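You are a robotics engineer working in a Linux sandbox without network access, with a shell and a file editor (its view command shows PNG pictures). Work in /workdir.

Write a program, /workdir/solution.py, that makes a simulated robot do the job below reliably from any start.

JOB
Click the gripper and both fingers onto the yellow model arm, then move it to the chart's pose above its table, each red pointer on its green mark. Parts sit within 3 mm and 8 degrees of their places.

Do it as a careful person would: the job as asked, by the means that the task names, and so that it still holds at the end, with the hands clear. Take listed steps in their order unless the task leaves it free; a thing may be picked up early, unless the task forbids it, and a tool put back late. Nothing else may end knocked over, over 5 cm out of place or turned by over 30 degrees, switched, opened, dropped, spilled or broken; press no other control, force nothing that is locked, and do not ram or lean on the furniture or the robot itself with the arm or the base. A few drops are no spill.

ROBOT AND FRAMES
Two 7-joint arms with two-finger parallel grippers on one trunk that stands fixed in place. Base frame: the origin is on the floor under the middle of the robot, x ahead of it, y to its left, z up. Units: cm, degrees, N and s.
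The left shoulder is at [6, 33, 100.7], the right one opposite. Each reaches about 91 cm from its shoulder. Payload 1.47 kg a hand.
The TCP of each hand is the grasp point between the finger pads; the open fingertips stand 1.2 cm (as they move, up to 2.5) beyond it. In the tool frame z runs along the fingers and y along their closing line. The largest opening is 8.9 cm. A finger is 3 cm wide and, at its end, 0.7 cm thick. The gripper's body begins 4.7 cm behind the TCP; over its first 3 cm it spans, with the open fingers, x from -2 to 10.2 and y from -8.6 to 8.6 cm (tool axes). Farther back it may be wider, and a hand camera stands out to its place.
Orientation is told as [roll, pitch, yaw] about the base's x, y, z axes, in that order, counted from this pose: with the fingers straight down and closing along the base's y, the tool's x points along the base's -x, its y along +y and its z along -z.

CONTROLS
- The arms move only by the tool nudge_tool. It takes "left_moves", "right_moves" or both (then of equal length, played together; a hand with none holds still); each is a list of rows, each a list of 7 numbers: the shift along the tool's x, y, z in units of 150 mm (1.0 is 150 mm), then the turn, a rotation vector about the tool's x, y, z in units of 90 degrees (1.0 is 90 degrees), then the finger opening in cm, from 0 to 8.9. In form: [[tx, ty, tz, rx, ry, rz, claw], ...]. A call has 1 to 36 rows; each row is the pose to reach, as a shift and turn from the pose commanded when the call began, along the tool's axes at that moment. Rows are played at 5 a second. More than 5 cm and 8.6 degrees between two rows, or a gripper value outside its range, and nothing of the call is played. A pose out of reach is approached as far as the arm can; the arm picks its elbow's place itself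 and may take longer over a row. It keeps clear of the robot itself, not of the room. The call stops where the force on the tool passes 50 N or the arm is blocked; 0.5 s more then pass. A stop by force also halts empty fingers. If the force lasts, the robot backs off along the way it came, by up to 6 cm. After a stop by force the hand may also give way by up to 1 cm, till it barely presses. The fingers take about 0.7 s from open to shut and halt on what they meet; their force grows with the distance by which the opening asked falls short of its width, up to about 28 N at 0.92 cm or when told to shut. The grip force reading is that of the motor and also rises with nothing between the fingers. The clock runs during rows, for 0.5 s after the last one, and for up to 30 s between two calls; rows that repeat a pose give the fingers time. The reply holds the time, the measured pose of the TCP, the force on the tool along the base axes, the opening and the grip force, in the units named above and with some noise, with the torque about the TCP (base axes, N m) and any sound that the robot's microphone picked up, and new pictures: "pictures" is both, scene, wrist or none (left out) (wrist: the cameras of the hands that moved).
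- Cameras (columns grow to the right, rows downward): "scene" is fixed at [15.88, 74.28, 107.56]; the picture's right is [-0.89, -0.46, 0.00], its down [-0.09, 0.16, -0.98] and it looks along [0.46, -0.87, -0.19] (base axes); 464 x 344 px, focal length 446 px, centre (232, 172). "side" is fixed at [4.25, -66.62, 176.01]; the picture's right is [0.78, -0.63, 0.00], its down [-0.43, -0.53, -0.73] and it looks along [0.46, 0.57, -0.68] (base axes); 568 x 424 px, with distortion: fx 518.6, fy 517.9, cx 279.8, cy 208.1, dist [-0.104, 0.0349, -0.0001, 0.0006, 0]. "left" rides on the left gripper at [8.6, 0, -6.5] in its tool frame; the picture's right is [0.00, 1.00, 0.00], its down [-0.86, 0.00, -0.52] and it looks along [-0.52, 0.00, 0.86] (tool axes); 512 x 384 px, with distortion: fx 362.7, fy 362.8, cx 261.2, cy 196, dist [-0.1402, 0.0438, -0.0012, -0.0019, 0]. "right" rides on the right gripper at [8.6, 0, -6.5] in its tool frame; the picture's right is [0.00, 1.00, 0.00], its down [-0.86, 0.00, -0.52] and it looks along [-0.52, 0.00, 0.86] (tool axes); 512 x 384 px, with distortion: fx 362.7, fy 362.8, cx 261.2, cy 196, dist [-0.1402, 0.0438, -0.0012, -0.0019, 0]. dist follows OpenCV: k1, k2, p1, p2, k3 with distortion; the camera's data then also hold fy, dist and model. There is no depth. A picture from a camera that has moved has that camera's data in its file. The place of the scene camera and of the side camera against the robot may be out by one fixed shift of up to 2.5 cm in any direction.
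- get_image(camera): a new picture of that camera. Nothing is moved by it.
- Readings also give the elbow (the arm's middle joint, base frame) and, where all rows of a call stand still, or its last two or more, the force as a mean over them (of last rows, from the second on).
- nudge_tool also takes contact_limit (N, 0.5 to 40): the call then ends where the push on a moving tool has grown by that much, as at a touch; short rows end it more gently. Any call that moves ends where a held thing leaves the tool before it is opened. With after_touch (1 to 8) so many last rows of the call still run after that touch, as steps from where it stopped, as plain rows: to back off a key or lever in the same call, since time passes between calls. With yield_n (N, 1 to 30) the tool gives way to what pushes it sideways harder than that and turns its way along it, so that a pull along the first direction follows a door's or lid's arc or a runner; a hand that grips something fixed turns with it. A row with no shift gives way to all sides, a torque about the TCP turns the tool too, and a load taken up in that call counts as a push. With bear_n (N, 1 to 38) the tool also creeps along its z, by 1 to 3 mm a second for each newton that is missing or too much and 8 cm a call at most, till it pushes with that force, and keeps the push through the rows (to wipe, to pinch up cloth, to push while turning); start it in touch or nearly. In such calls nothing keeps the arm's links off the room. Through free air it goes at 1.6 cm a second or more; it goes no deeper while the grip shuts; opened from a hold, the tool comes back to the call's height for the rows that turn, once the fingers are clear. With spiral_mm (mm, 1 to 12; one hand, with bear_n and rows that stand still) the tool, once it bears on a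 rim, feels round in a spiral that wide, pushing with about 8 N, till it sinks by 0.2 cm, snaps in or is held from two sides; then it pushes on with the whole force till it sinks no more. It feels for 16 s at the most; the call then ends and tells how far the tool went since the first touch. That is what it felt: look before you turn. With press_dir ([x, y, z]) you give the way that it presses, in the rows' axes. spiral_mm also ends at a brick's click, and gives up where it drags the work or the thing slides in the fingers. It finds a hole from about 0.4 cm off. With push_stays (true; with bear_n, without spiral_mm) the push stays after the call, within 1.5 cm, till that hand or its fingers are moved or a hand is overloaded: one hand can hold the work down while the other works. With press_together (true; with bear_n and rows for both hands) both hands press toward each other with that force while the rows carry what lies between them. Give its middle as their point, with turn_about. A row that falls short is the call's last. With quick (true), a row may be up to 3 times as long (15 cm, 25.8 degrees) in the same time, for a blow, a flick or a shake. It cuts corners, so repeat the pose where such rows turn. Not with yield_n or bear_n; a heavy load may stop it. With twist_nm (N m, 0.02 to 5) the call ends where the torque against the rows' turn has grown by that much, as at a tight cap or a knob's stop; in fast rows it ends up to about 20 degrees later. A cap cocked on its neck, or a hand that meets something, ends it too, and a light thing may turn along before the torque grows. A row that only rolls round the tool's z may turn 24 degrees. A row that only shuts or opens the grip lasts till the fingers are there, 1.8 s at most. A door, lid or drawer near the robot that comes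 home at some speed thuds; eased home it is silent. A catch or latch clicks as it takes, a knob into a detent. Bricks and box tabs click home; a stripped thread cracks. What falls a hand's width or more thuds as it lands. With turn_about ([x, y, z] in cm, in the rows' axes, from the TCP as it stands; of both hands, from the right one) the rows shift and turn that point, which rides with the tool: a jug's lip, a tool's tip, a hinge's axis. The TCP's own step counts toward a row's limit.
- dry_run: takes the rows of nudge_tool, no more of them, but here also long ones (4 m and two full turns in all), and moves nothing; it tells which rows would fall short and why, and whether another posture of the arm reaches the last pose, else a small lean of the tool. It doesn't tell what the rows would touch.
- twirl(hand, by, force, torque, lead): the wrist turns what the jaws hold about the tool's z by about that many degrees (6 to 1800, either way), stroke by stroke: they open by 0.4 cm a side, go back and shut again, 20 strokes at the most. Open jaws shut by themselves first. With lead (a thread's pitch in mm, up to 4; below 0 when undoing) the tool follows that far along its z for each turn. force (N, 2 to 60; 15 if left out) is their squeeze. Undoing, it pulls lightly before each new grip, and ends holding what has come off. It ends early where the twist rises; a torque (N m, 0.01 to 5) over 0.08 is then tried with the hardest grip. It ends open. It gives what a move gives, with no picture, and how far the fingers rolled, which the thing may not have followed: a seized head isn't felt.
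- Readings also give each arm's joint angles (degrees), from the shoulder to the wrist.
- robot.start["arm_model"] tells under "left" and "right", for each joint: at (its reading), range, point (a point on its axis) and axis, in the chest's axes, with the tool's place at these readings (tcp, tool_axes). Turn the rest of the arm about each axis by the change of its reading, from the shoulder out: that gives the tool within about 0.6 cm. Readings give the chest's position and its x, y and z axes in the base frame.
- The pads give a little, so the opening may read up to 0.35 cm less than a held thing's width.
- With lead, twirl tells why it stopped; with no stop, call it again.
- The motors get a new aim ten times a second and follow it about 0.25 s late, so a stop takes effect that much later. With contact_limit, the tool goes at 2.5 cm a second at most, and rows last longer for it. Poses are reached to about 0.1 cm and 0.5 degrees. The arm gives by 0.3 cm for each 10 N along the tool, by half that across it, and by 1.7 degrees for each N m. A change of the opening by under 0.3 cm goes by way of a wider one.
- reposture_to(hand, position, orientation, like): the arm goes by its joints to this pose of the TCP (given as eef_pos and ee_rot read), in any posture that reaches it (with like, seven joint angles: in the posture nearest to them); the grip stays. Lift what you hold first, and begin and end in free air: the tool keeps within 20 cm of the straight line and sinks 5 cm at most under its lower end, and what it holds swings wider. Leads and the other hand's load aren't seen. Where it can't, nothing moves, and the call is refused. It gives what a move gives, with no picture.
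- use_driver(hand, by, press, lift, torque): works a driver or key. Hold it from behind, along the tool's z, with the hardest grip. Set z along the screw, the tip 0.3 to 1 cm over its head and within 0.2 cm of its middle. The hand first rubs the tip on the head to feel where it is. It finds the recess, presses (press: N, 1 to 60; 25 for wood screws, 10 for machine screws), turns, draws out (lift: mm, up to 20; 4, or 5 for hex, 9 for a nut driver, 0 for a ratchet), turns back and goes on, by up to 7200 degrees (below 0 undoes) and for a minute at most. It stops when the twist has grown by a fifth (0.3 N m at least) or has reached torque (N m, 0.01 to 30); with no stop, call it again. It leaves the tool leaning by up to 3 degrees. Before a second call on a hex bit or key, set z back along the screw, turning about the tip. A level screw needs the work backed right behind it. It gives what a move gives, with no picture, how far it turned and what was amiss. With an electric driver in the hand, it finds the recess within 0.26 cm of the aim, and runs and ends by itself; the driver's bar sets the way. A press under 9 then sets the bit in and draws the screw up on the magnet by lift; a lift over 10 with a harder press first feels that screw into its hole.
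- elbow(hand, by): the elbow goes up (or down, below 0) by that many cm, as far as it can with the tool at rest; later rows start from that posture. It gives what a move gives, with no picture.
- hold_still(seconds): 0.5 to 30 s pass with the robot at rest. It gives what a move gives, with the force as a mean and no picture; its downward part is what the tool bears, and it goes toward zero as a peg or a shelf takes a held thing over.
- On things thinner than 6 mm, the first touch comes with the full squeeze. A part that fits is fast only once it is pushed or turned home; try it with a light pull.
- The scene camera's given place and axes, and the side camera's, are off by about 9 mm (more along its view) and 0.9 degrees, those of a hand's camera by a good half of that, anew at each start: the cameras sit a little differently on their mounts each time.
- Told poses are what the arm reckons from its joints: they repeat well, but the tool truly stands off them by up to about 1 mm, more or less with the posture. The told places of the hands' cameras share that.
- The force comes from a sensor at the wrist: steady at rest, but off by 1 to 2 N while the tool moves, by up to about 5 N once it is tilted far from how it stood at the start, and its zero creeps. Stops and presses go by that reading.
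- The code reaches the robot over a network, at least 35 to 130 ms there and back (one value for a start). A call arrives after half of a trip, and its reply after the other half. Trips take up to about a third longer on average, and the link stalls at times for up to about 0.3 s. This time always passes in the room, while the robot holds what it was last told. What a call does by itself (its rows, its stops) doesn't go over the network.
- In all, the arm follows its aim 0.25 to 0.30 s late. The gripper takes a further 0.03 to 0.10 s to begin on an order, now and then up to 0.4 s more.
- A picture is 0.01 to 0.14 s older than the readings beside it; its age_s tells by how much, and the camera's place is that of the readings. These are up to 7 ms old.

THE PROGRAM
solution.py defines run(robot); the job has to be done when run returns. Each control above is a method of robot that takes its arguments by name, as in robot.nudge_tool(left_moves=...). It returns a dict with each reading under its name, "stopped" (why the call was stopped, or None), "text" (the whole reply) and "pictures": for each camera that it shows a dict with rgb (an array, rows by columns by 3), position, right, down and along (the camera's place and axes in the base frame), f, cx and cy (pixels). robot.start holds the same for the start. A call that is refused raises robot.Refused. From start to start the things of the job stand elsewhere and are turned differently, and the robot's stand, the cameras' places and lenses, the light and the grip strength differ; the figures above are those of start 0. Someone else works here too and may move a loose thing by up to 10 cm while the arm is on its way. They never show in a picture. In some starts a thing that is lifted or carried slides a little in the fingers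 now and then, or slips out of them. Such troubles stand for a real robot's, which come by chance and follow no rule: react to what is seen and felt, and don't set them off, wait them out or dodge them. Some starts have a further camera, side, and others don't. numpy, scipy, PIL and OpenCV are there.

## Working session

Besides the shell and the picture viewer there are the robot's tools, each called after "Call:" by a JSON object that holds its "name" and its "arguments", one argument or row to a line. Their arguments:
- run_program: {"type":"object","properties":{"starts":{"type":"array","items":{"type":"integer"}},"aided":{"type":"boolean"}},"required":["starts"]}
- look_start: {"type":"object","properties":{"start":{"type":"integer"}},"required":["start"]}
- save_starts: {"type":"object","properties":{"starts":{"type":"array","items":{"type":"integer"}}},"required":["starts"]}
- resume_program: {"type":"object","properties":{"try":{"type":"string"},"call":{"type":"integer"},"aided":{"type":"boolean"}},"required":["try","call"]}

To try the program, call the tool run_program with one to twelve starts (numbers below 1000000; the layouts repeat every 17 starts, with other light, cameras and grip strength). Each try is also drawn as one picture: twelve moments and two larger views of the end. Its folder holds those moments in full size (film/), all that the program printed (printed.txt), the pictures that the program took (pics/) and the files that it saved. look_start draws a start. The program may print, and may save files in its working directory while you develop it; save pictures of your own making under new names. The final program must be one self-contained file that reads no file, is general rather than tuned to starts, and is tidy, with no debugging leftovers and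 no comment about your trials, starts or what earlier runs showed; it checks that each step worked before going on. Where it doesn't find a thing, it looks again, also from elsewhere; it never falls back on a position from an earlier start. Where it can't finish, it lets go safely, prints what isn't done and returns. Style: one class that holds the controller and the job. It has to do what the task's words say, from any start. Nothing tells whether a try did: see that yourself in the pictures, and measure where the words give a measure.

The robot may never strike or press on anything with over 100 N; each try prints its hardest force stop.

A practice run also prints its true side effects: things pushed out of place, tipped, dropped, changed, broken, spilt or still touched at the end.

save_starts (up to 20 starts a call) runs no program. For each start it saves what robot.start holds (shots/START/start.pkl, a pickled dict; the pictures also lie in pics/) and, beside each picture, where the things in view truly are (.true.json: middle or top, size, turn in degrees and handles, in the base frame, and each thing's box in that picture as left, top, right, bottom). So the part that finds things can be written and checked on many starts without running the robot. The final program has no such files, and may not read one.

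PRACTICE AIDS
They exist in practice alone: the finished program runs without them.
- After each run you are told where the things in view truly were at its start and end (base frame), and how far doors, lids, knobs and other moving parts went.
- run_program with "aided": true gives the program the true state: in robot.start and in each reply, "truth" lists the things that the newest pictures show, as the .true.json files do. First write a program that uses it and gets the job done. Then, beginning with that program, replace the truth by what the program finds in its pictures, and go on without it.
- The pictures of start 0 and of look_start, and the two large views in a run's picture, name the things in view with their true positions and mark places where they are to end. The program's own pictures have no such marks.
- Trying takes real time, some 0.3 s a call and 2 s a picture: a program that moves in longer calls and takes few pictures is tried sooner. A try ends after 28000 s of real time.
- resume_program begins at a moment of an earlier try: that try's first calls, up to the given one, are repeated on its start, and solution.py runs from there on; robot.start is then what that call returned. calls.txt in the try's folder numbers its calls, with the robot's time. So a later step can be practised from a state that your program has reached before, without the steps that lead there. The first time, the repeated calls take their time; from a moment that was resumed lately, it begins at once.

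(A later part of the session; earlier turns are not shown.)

Call:
{"name": "run_program", "arguments": {
  "starts": [16],
  "aided": true
}}

```text
start 16: the program ran to its end; ended at 53 s after 44 calls; force stops 0; side effects: none; picture: runs/009_start16/film.png
truly, at the start (base frame, cm): model gripper middle [47.8, -20.4, 75.2], turned 22.0 degrees; model finger middle [58.6, 0.2, 76.9], turned -96.0 degrees; model finger middle [57.9, 24.2, 74.6], turned -61.0 degrees; model arm flange middle [60.5, 9.7, 98.5], turned to 0.0 degrees (shut -30.0, open 150.0); model forearm middle [59.1, 15.6, 92.2], turned to 120.0 degrees (shut 0.0, open 120.0); model arm wrist middle [60.5, 9.7, 96.2], turned to -60.0 degrees (shut -90.0, open 120.0); model arm boom middle [58.1, 13.9, 86.3], turned to -60.0 degrees (shut -60.0, open 60.0); parts block middle [49.8, 24.2, 74.9], turned -82.0 degrees; model arm turret middle [61.8, 10.4, 81.9], turned to 30.0 degrees (shut -120.0, open 120.0); red hose plug middle [41.4, 45.3, 74.7], turned -7.0 degrees; black hose plug middle [52.2, 46.3, 74.7], turned -7.0 degrees
truly, at the end (base frame, cm): model gripper middle [47.8, -20.4, 75.2], turned 22.0 degrees; model finger middle [58.6, 0.2, 76.9], turned -96.0 degrees; model finger middle [57.9, 24.2, 74.6], turned -61.0 degrees; model arm wrist middle [60.5, 9.7, 96.2], turned to -60.0 degrees (shut -90.0, open 120.0); model arm flange middle [60.5, 9.7, 98.5], turned to 0.0 degrees (shut -30.0, open 150.0); model forearm middle [59.1, 15.6, 92.2], turned to 120.0 degrees (shut 0.0, open 120.0); model arm boom middle [58.1, 13.9, 86.3], turned to -60.0 degrees (shut -60.0, open 60.0); model arm turret middle [61.8, 10.4, 81.9], turned to 30.0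 degrees (shut -120.0, open 120.0); parts block middle [49.8, 24.2, 74.9], turned -82.0 degrees; model arm chart middle [85.8, 0.2, 87.3], turned -90.0 degrees
truly, parts that move: model arm flange turns from -30 (shut) to 150 (open) degrees: 0 at the start, 0 to 0 on the way, 0 at the end; model forearm turns from 0 (shut) to 120 (open) degrees: 120 at the start, 120 to 120 on the way, 120 at the end; model arm wrist turns from -90 (shut) to 120 (open) degrees: -60 at the start, -60 to -60 on the way, -60 at the end; model arm boom turns from -60 (shut) to 60 (open) degrees: -60 at the start, -60 to -60 on the way, -60 at the end; model arm turret turns from -120 (shut) to 120 (open) degrees: 30 at the start, 30 to 30 on the way, 30 at the end
kit 0.7010003214520345 [61.36 10.33 75.  ]
kit [61.71 10.07 75.01] -0.03774295576868446 [array([-0.5 ,  0.39, -0.18,  0.03,  0.43,  0.09]), array([-0.05, -0.36,  0.78,  0.23, -0.25, -0.23])]
real 39 s, of which robot 36 s; calls 44
```

```bash
cd /workdir; ls; ls dev dev/src runs; wc -l dev/src/*
```

```text
dev
pics
runs
shots
solution.py
start0
tmp
dev:
build.py
crop.py
devbase.py
e1.py
e2.py
e3.py
e4.py
e5.py
e6.py
lib0.py
load.py
sheet.py
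src
t1.py
t_ik.py
vis0.py

dev/src:
a_head.py
b_geom.py
c_shapes.py
d_cam.py
e_kin.py
f_room.py
z_job.py

runs:
002_start1
003_start16
004_start6
005_start6
006_start6
007_start6
008_start8
009_start16
   10 dev/src/a_head.py
  142 dev/src/b_geom.py
   75 dev/src/c_shapes.py
  209 dev/src/d_cam.py
  106 dev/src/e_kin.py
   37 dev/src/f_room.py
  298 dev/src/z_job.py
  877 total
```

```bash
cd /workdir/dev; cat src/a_head.py src/b_geom.py src/c_shapes.py src/d_cam.py
```

```text
from types import SimpleNamespace

import cv2
import numpy as np
from scipy.optimize import least_squares
from scipy.spatial import cKDTree
from scipy.spatial.transform import Rotation

X, Y, Z = np.eye(3)
HANDS = ("left", "right")


# ---------------------------------------------------------------------------- poses and solids

def unit(v):
    return np.asarray(v, float) / np.linalg.norm(v, axis=-1, keepdims=True)


def frame(origin=(0, 0, 0), axes=np.eye(3)):
    pose = np.eye(4)
    pose[:3, :3], pose[:3, 3] = axes, origin
    return pose


def shift(x=0.0, y=0.0, z=0.0):
    return frame((x, y, z))


def turn(axis, degrees):
    return frame(axes=Rotation.from_rotvec(np.radians(degrees) * np.asarray(axis)).as_matrix())


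def small_move(step):
    """The pose for a shift (cm) and a rotation vector (degrees)."""
    return frame(step[:3], Rotation.from_rotvec(np.radians(step[3:6])).as_matrix())


def inv(pose):
    return np.linalg.inv(pose)


def apply(pose, points):
    return np.asarray(points, float) @ np.swapaxes(pose[..., :3, :3], -1, -2) + (
        pose[:3, 3] if pose.ndim == 2 else pose[..., None, :3, 3])


def difference(a, b):
    """Shift (cm) and rotation vector (degrees) from pose a to pose b, in the axes of a."""
    step = inv(a) @ b
    return np.r_[step[:3, 3], np.degrees(Rotation.from_matrix(step[:3, :3]).as_rotvec())]


def gap(a, b):
    step = difference(a, b)
    return np.linalg.norm(step[:3]), np.linalg.norm(step[3:])


def interpolate(poses, step=2.0, angle=5.0):
    """The poses with enough others between them."""
    out = [poses[0]]
    for a, b in zip(poses, poses[1:]):
        far, turned = gap(a, b)
        count = int(max(1, np.ceil(far / step - 1e-6), np.ceil(turned / angle - 1e-6)))
        out += [a @ small_move(difference(a, b) * k / count) for k in range(1, count + 1)]
    return out


def solid(pose, size, radius=0.0):
    """A box whose edges along z are rounded; this also gives cylinders and links."""
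    return SimpleNamespace(pose=pose, half=np.asarray(size, float) / 2, radius=radius)


def cylinder(pose, radius, length):
    return solid(pose, (2 * radius, 2 * radius, length), radius)


def bar(a, b, width, depth):
    """A bar with round ends from a to b, both in the y-z plane; its depth lies along x."""
    along = unit(np.subtract(b, a))
    pose = frame(np.add(a, b) / 2, np.column_stack([along, np.cross(X, along), X]))
    return solid(pose, (np.linalg.norm(np.subtract(b, a)) + width, width, depth), width / 2)


def placed(pose, solids):
    return [solid(pose @ s.pose, 2 * s.half, s.radius) for s in solids]


def distance(points, solids):
    """Signed distance of each point to the nearest solid."""
    points = np.asarray(points, np.float32)
    nearest = np.full(points.shape[:-1], 1e3, np.float32)
    for s in solids:
        pose = s.pose.astype(np.float32)
        d = np.abs((points - pose[:3, 3]) @ pose[:3, :3]) - (s.half - s.radius * (X + Y)).astype(np.float32)
        x, y, z = d[..., 0], d[..., 1], d[..., 2]
        flat = np.hypot(np.maximum(x, 0), np.maximum(y, 0)) + np.minimum(np.maximum(x, y), 0) - np.float32(s.radius)
        full = np.hypot(np.maximum(flat, 0), np.maximum(z, 0)) + np.minimum(np.maximum(flat, z), 0)
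        np.minimum(nearest, full, out=nearest)
    return nearest


def hidden(eye, points, solids, spare=0.05):
    """Whether a solid lies on the line of sight from the eye to each point."""
    points = np.asarray(points, float)
    blocked = np.zeros(len(points), bool)
    end = 1 - spare / np.linalg.norm(points - eye, axis=1)
    for s in solids:
        start = (eye - s.pose[:3, 3]) @ s.pose[:3, :3]
        ray = (points - eye) @ s.pose[:3, :3] + 1e-12
        one, other = (-s.half - start) / ray, (s.half - start) / ray
        enter = np.maximum(np.minimum(one, other).max(1), 0)
        leave = np.minimum(np.maximum(one, other).min(1), end)
        hit = np.flatnonzero((enter < leave) & ~blocked)
        if s.radius > 0.35 and len(hit):
            share = enter[hit, None] + (leave - enter)[hit, None] * np.linspace(0.05, 0.95, 9)
            inside = distance(eye + share[..., None] * (points[hit] - eye)[:, None], [s])
            hit = hit[inside.min(1) < -0.01]
        blocked[hit] = True
    return blocked


def outline(s, spacing):
    """Points round the solid's cross-section, with their outward normals."""
    (a, b), r = s.half[:2] - s.radius, s.radius
    points, normals = [], []
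    for k, (reach, side) in enumerate([(a, b), (b, a), (a, b), (b, a)]):
        out = turn(Z, 90 * k)[:3, 0]
        along = np.cross(Z, out)
        count = int(np.ceil(2 * side / spacing - 1e-6))
        for t in (np.arange(count) + 0.5) / max(count, 1):
            points.append(out * (reach + r) + along * side * (2 * t - 1))
            normals.append(out)
        count = int(round(r * np.pi / 2 / spacing))
        for t in (np.arange(count) + 0.5) / max(count, 1) * np.pi / 2:
            normals.append(out * np.cos(t) + along * np.sin(t))
            points.append(out * reach + along * side + r * normals[-1])
    return np.array(points), np.array(normals)


def surface(solids, spacing):
    """Points spread over the solids' surfaces, corners included."""
    clouds = []
    for s in solids:
        grid = np.meshgrid(*[np.linspace(-h, h, int(np.ceil(2 * h / spacing)) + 1) for h in s.half])
        points = np.stack(grid, -1).reshape(-1, 3)
        points = points[(np.abs(points) > s.half - 1e-6).any(1)]
        core = np.clip(points[:, :2], s.radius - s.half[:2], s.half[:2] - s.radius)
        beyond = np.linalg.norm(points[:, :2] - core, axis=1, keepdims=True)
        points[:, :2] = core + (points[:, :2] - core) * np.minimum(1, s.radius / np.maximum(beyond, 1e-9))
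        clouds.append(apply(s.pose, points))
    cloud = np.concatenate(clouds)
    return cloud[distance(cloud, solids) > -0.1]


# ---------------------------------------------------------------------------- the robot's hand

def fingertip(opening):
    """How far the fingertips stand beyond the TCP."""
    return np.sqrt(5.5 ** 2 - (opening / 2 - 0.9) ** 2) - 3.0


def pad_solids(opening):
    return [solid(shift(0, side * (opening / 2 + 0.34), fingertip(opening) - 2), (3.0, 0.68, 4.0)) for side in (-1, 1)]


def hand_solids(opening):
    """The gripper with its camera, in the tool frame."""
    half, tip = opening / 2, fingertip(opening)
    swing = np.arcsin((half - 0.9) / 5.5) + 0.5
    solids = pad_solids(opening) + [
        solid(shift(z=-6.85), (6.0, 10.2, 4.3), 1.2),
        solid(shift(z=-12), (7.5, 10.0, 6.0), 2.5),
        cylinder(shift(z=-19), 4.0, 8.0),
        solid(shift(-4.3, 0, -10), (2.8, 3.2, 3.8)),
        solid(shift(9.2, 0, -8.2) @ turn(Y, -31), (2.7, 2.7, 2.7)),
        solid(shift(5.9, 0, -10.8) @ turn(Y, -33), (5.6, 1.2, 1.2))]
    for side in (-1, 1):
        joint = (0, side * (half + 1.1), tip - 4.3)
        knuckle = (0, side * (3.5 + 4.7 * np.sin(swing)), -9.1 + 4.7 * np.cos(swing))
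        solids += [solid(shift(0, side * (half + 0.95), tip - 2.7), (1.7, 0.7, 3.4)),
                   bar(joint, (0, side * 2.0, -7.6), 1.5, 2.9),
                   bar(joint, (0, side * (half + 2.6), tip - 6.1), 1.7, 1.5),
                   bar((0, side * (half + 2.6), tip - 6.1), knuckle, 1.3, 1.4),
                   bar(knuckle, (0, side * 3.5, -9.1), 1.3, 1.4)]
    return solids


# ---------------------------------------------------------------------------- the teaching kit
# The kit's frame lies on the board's top, on the turret's axis; the arm's joint axes run along its x at turret 0.

PITCH = 1.27
HOLES = (14, 21)
FIRST_HOLE = np.array([-13.255, -19.7, 0.0])
BOARD = solid(shift(-5, -7, -0.5), (19, 28, 1))
PARKED = np.array([30.0, -60.0, 120.0, -60.0, 0.0])
CHART_POSE = np.array([-30.0, 30.0, 60.0, 90.0, 90.0])
SIDEWAYS = turn(Y, 90)


def link_frames(kit, joints):
    """Frames of the turret, boom, forearm, wrist and flange."""
    turret = kit @ turn(Z, joints[0])
    boom = turret @ shift(z=8.5) @ turn(X, joints[1])
    forearm = boom @ shift(z=12) @ turn(X, joints[2])
    wrist = forearm @ shift(z=12) @ turn(X, joints[3])
    flange = wrist @ shift(-1, 0, 3.4) @ turn(Z, joints[4])
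    return [turret, boom, forearm, wrist, flange]


FIXTURE = [
    cylinder(shift(z=1.5), 4.2, 3.0),
    solid(turn(Z, -30) @ shift(0, -18, 1.1), (7.5, 3.0, 2.2)),
    cylinder(turn(Z, -30) @ shift(0, -18, 4), 0.5, 4.0)]
LINKS = [
    [cylinder(shift(z=4.2), 2.8, 2.0), bar((1.1, 0, 6), (1.1, 0, 8.5), 4.0, 2.0)],
    [bar((-1.1, 0, 0), (-1.1, 0, 12), 4.0, 2.0), cylinder(shift(-2.3, 0, 0) @ SIDEWAYS, 1.6, 0.4),
     cylinder(shift(-2.3, 0, 12) @ SIDEWAYS, 1.6, 0.4)],
    [bar((1.1, 0, 0), (1.1, 0, 12), 3.6, 1.8)],
    [bar((-1, 0, 0), (-1, 0, 0.8), 3.2, 2.0), cylinder(shift(-2.2, 0, 0) @ SIDEWAYS, 1.4, 0.4)],
    [cylinder(shift(z=-0.5), 1.6, 1.0), solid(shift(z=0.35), (1.0, 1.6, 0.7))]]


def kit_solids(kit, joints):
    solids = placed(kit, FIXTURE)
    for pose, link in zip(link_frames(kit, joints), LINKS):
        solids += placed(pose, link)
    return solids


# ---------------------------------------------------------------------------- pictures

def make_view(picture, hand=None, tool=None, opening=None):
    left, _, right = np.linalg.svd(np.column_stack([picture["right"], picture["down"], picture["along"]]))
    told = frame(picture["position"], left @ right)
    rgb = np.asarray(picture["rgb"], np.float32)
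    return SimpleNamespace(
        rgb=rgb, log=np.log(rgb + 8), told=told, pose=told, hand=hand, tool=tool, opening=opening,
        focal=np.array([picture["f"], picture.get("fy", picture["f"])]),
        centre=np.array([picture["cx"], picture["cy"]]), dist=np.array(picture.get("dist", np.zeros(5)), float))


def project(view, points, pose=None):
    """Pixels of the points; those behind or far beside the camera land outside the picture."""
    pose = view.pose if pose is None else pose
    local = (np.asarray(points, float) - pose[:3, 3]) @ pose[:3, :3]
    depth = np.maximum(local[..., 2], 1e-3)
    x, y = np.clip(local[..., 0] / depth, -1.5, 1.5), np.clip(local[..., 1] / depth, -1.5, 1.5)
    k1, k2, p1, p2, k3 = view.dist
    r = x * x + y * y
    gain = 1 + r * (k1 + r * (k2 + r * k3))
    bent = [x * gain + 2 * p1 * x * y + p2 * (r + 2 * x * x), y * gain + p1 * (r + 2 * y * y) + 2 * p2 * x * y]
    return np.stack(bent, -1) * view.focal + view.centre


def in_picture(view, pixels, border=2):
    height, width = view.rgb.shape[:2]
    return ((pixels >= border) & (pixels <= np.array([width, height]) - 1 - border)).all(-1)


def sample(image, pixels, mode=cv2.INTER_LINEAR):
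    """The image's values at a 2-D array of pixel positions."""
    pixels = pixels.astype(np.float32)
    return cv2.remap(image, pixels[..., 0], pixels[..., 1], mode, borderMode=cv2.BORDER_REPLICATE)


def silhouette(view, solids, grow):
    """Mask of the pixels that the solids cover."""
    mask = np.zeros(view.rgb.shape[:2], np.uint8)
    for s in solids:
        points = surface([s], 1.5)
        points = points[apply(inv(view.pose), points)[:, 2] > 1]
        if len(points) > 2:
            cv2.fillConvexPoly(mask, cv2.convexHull(project(view, points).round().astype(np.int32)), 1)
    return cv2.dilate(mask, np.ones((2 * grow + 1,) * 2, np.uint8))


def own_fingers(view):
    solids = hand_solids(view.opening)
    return placed(view.tool, solids[:2] + solids[8:])


def plan_grid(low, high, cell, height):
    """Points of a level grid; its rows run along x and its columns along y."""
    x, y = np.meshgrid(np.arange(low[0], high[0], cell), np.arange(low[1], high[1], cell), indexing="ij")
    return np.stack([x, y, np.full_like(x, height)], -1)


def from_above(view, grid, covered):
    """The log picture laid onto the grid, and where that is valid."""
    pixels = project(view, grid)
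    valid = in_picture(view, pixels) & (sample(covered, pixels, cv2.INTER_NEAREST) == 0)
    return sample(view.log, pixels, cv2.INTER_CUBIC), valid


def blur(image, sigma):
    return cv2.GaussianBlur(image, (0, 0), sigma)


def warmth(log):
    return log[..., 0] - log[..., 2]


# ---------------------------------------------------------------------------- the pegboard

def dark_dots(view, height, low, high, covered):
    """Small round dark spots on the level plane at that height."""
    cell = 0.08
    grid = plan_grid(low, high, cell, height)
    image, valid = from_above(view, grid, covered)
    grey = image.mean(2)
    smooth = blur(grey, 1.7)
    xx, yy, xy = (cv2.Sobel(smooth, cv2.CV_32F, *order) for order in ((2, 0), (0, 2), (1, 1)))
    weaker = (xx + yy) / 2 - np.hypot((xx - yy) / 2, xy)
    depth = blur(grey, 4.0) - smooth
    found = (depth == cv2.dilate(depth, np.ones((9, 9), np.uint8))) & (depth > 0.015) & (weaker > 0.25 * (xx + yy))
    found &= cv2.erode(valid.astype(np.uint8), np.ones((9, 9), np.uint8), borderValue=0) > 0
    rows, columns = np.nonzero(found)
    spots = grid[rows, columns]
    for axis, (dr, dc) in enumerate(((1, 0), (0, 1))):
        before, at, after = (depth[rows + k * dr, columns + k * dc] for k in (-1, 0, 1))
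        spots[:, axis] += cell * (before - after) / (2 * (before - 2 * at + after) - 1e-9)
    return spots


def hole_lattice(spots):
    """The spots that lie on one square lattice of the board's pitch, and their indices in it."""
    if len(spots) < 30:
        return None
    flat = spots[:, :2]
    pairs = cKDTree(flat).query_pairs(1.14 * PITCH, output_type="ndarray")
    steps = (flat[pairs[:, 1]] - flat[pairs[:, 0]]) @ [1, 1j]
    pairs, steps = pairs[abs(steps) > 0.86 * PITCH], steps[abs(steps) > 0.86 * PITCH]
    if len(steps) < 30:
        return None
    fourth = (steps / abs(steps)) ** 4
    heading = max(np.exp(1j * np.linspace(0, 2 * np.pi, 36)), key=lambda h: (abs(fourth - h) < 0.4).sum())
    square = abs(fourth - heading) < 0.5
    step = np.median(abs(steps[square])) * np.exp(1j * np.angle(fourth[square].sum()) / 4)
    links = np.bincount(pairs[square].ravel(), minlength=len(flat))
    support = [links[near].sum() for near in cKDTree(flat).query_ball_point(flat, 2.5 * PITCH)]
    seed = flat[np.argmax(support * (links >= 3))]
    index = ((flat - seed) @ [1, 1j]) / step
    index = np.c_[index.real, index.imag]
    for radius in (2.5, 4, 6, 9, 13, 26, 26):
        keep = (abs(index - index.round()).max(1) < 0.13) & (np.linalg.norm(index, axis=1) < radius) & (links >= 1)
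        if keep.sum() < 8:
            return None
        terms = np.c_[flat - seed, np.ones(len(flat))]
        if radius > 6:
            terms = np.c_[terms, terms[:, :2] ** 2, terms[:, 0] * terms[:, 1]]
        index = terms @ np.linalg.lstsq(terms[keep], index[keep].round(), rcond=None)[0]
    keep = (abs(index - index.round()).max(1) < 0.1) & (links >= 2)
    return (spots[keep], index[keep].round().astype(int)) if keep.sum() >= 30 else None


def hole_points(index):
    return FIRST_HOLE + PITCH * np.c_[index, np.zeros(len(index))]


def fit_level_pose(local, seen):
    """The level pose that carries the local points onto the seen ones."""
    a, b = ((p[:, :2] - p[:, :2].mean(0)) @ [1, 1j] for p in (local, seen))
    pose = turn(Z, np.degrees(np.angle(np.vdot(a, b))))
    pose[:3, 3] = (seen - apply(pose, local)).mean(0)
    return pose


def match_board(view, spots, index, covered):
    """Tries every way to lay the board over the lattice; gives the best one's pose and its score."""
    rim, outward = outline(BOARD, 1.0)
    rim = apply(BOARD.pose, rim + 0.5 * Z)
    probes = np.r_[rim - 0.45 * outward, rim + 1.5 * outward - Z]
    wanted = np.r_[-np.ones(len(rim)), np.ones(len(rim))]
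    grey = np.median(warmth(sample(view.log, project(view, spots)[None])))
    best = (None, -1.0)
    for _ in range(4):
        index = index[:, ::-1] * [-1, 1]
        index = index - index.min(0)
        table = np.zeros(index.max(0) + 2 * np.array(HOLES), np.float32)
        table[tuple((index + HOLES).T)] = 1
        free = distance(hole_points(np.indices(HOLES).reshape(2, -1).T) + 0.2 * Z, FIXTURE).reshape(HOLES) > 0
        votes = cv2.matchTemplate(table, np.where(free, 1, -3).astype(np.float32), cv2.TM_CCORR)
        for place in np.argsort(-votes, axis=None)[:6]:
            local = index + HOLES - np.unravel_index(place, votes.shape)
            on = ((local >= 0) & (local < HOLES)).all(1)
            kit = fit_level_pose(hole_points(local[on]), spots[on])
            points = apply(kit, probes)
            pixels = project(view, points)
            seen = in_picture(view, pixels) & (sample(covered, pixels[None], cv2.INTER_NEAREST)[0] == 0)
            seen &= ~hidden(view.pose[:3, 3], points, kit_solids(kit, PARKED))
            woody = np.clip((warmth(sample(view.log, pixels[None]))[0] - grey) / 0.15 - 1, -1, 1)
            score = votes.flat[place] / free.sum() * (woody * wanted)[seen].sum() / len(probes)
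            if score > best[1]:
                best = (kit, score)
    return best


def board_holes(view, kit, joints):
    """The board's holes that the view shows, as points of the kit and as pixels."""
    covered = silhouette(view, own_fingers(view) + kit_solids(kit, joints), 3)
    corners = apply(kit @ BOARD.pose, outline(BOARD, 2.0)[0])
    lattice = hole_lattice(dark_dots(view, kit[2, 3], corners.min(0) - 1.5, corners.max(0) + 1.5, covered))
    if lattice is None:
        return None
    spots, index = lattice
    local = (apply(inv(kit), spots) - FIRST_HOLE)[:, :2] / PITCH
    index = min(((index @ np.linalg.matrix_power([[0, 1], [-1, 0]], k)) for k in range(4)),
                key=lambda turned: np.var(local - turned, axis=0).sum())
    start = np.median(local - index, axis=0)
    options = [index + start.round().astype(int) + (i, j) for i in (-1, 0, 1) for j in (-1, 0, 1)]
    index = max(options, key=lambda option: ((option >= 0) & (option < HOLES)).all(1).sum()
                - 4 * np.abs(np.median(local - option, axis=0)).max())
    on = ((index >= 0) & (index < HOLES)).all(1)
    return hole_points(index[on]), project(view, spots[on])


def calibrate(sightings, kit):
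    """The kit's pose and each hand camera's offset from its told place, from views of the board's holes."""
    def unpack(v):
        mounts = {hand: small_move(v[4 + 6 * k:10 + 6 * k]) for k, hand in enumerate(HANDS)}
        return kit @ small_move(np.r_[v[:3], 0, 0, v[3]]), mounts

    def errors(v):
        board, mounts = unpack(v)
        out = [v[4:16] / np.tile([0.4] * 3 + [0.5] * 3, 2)]
        for k, (view, points, pixels) in enumerate(sightings):
            wobble = v[16 + 6 * k:22 + 6 * k]
            miss = project(view, apply(board, points), view.told @ small_move(wobble) @ mounts[view.hand]) - pixels
            miss /= np.sqrt(1 + (miss ** 2).sum(1, keepdims=True) / softness ** 2) ** 0.5
            out += [miss.ravel() / 0.25, wobble / ([0.025] * 3 + [0.04] * 3)]
        return np.concatenate(out)

    values = np.zeros(16 + 6 * len(sightings))
    for softness in (20.0, 0.4):
        values = least_squares(errors, values, method="lm", xtol=1e-4, ftol=1e-5).x
    return unpack(values)
```

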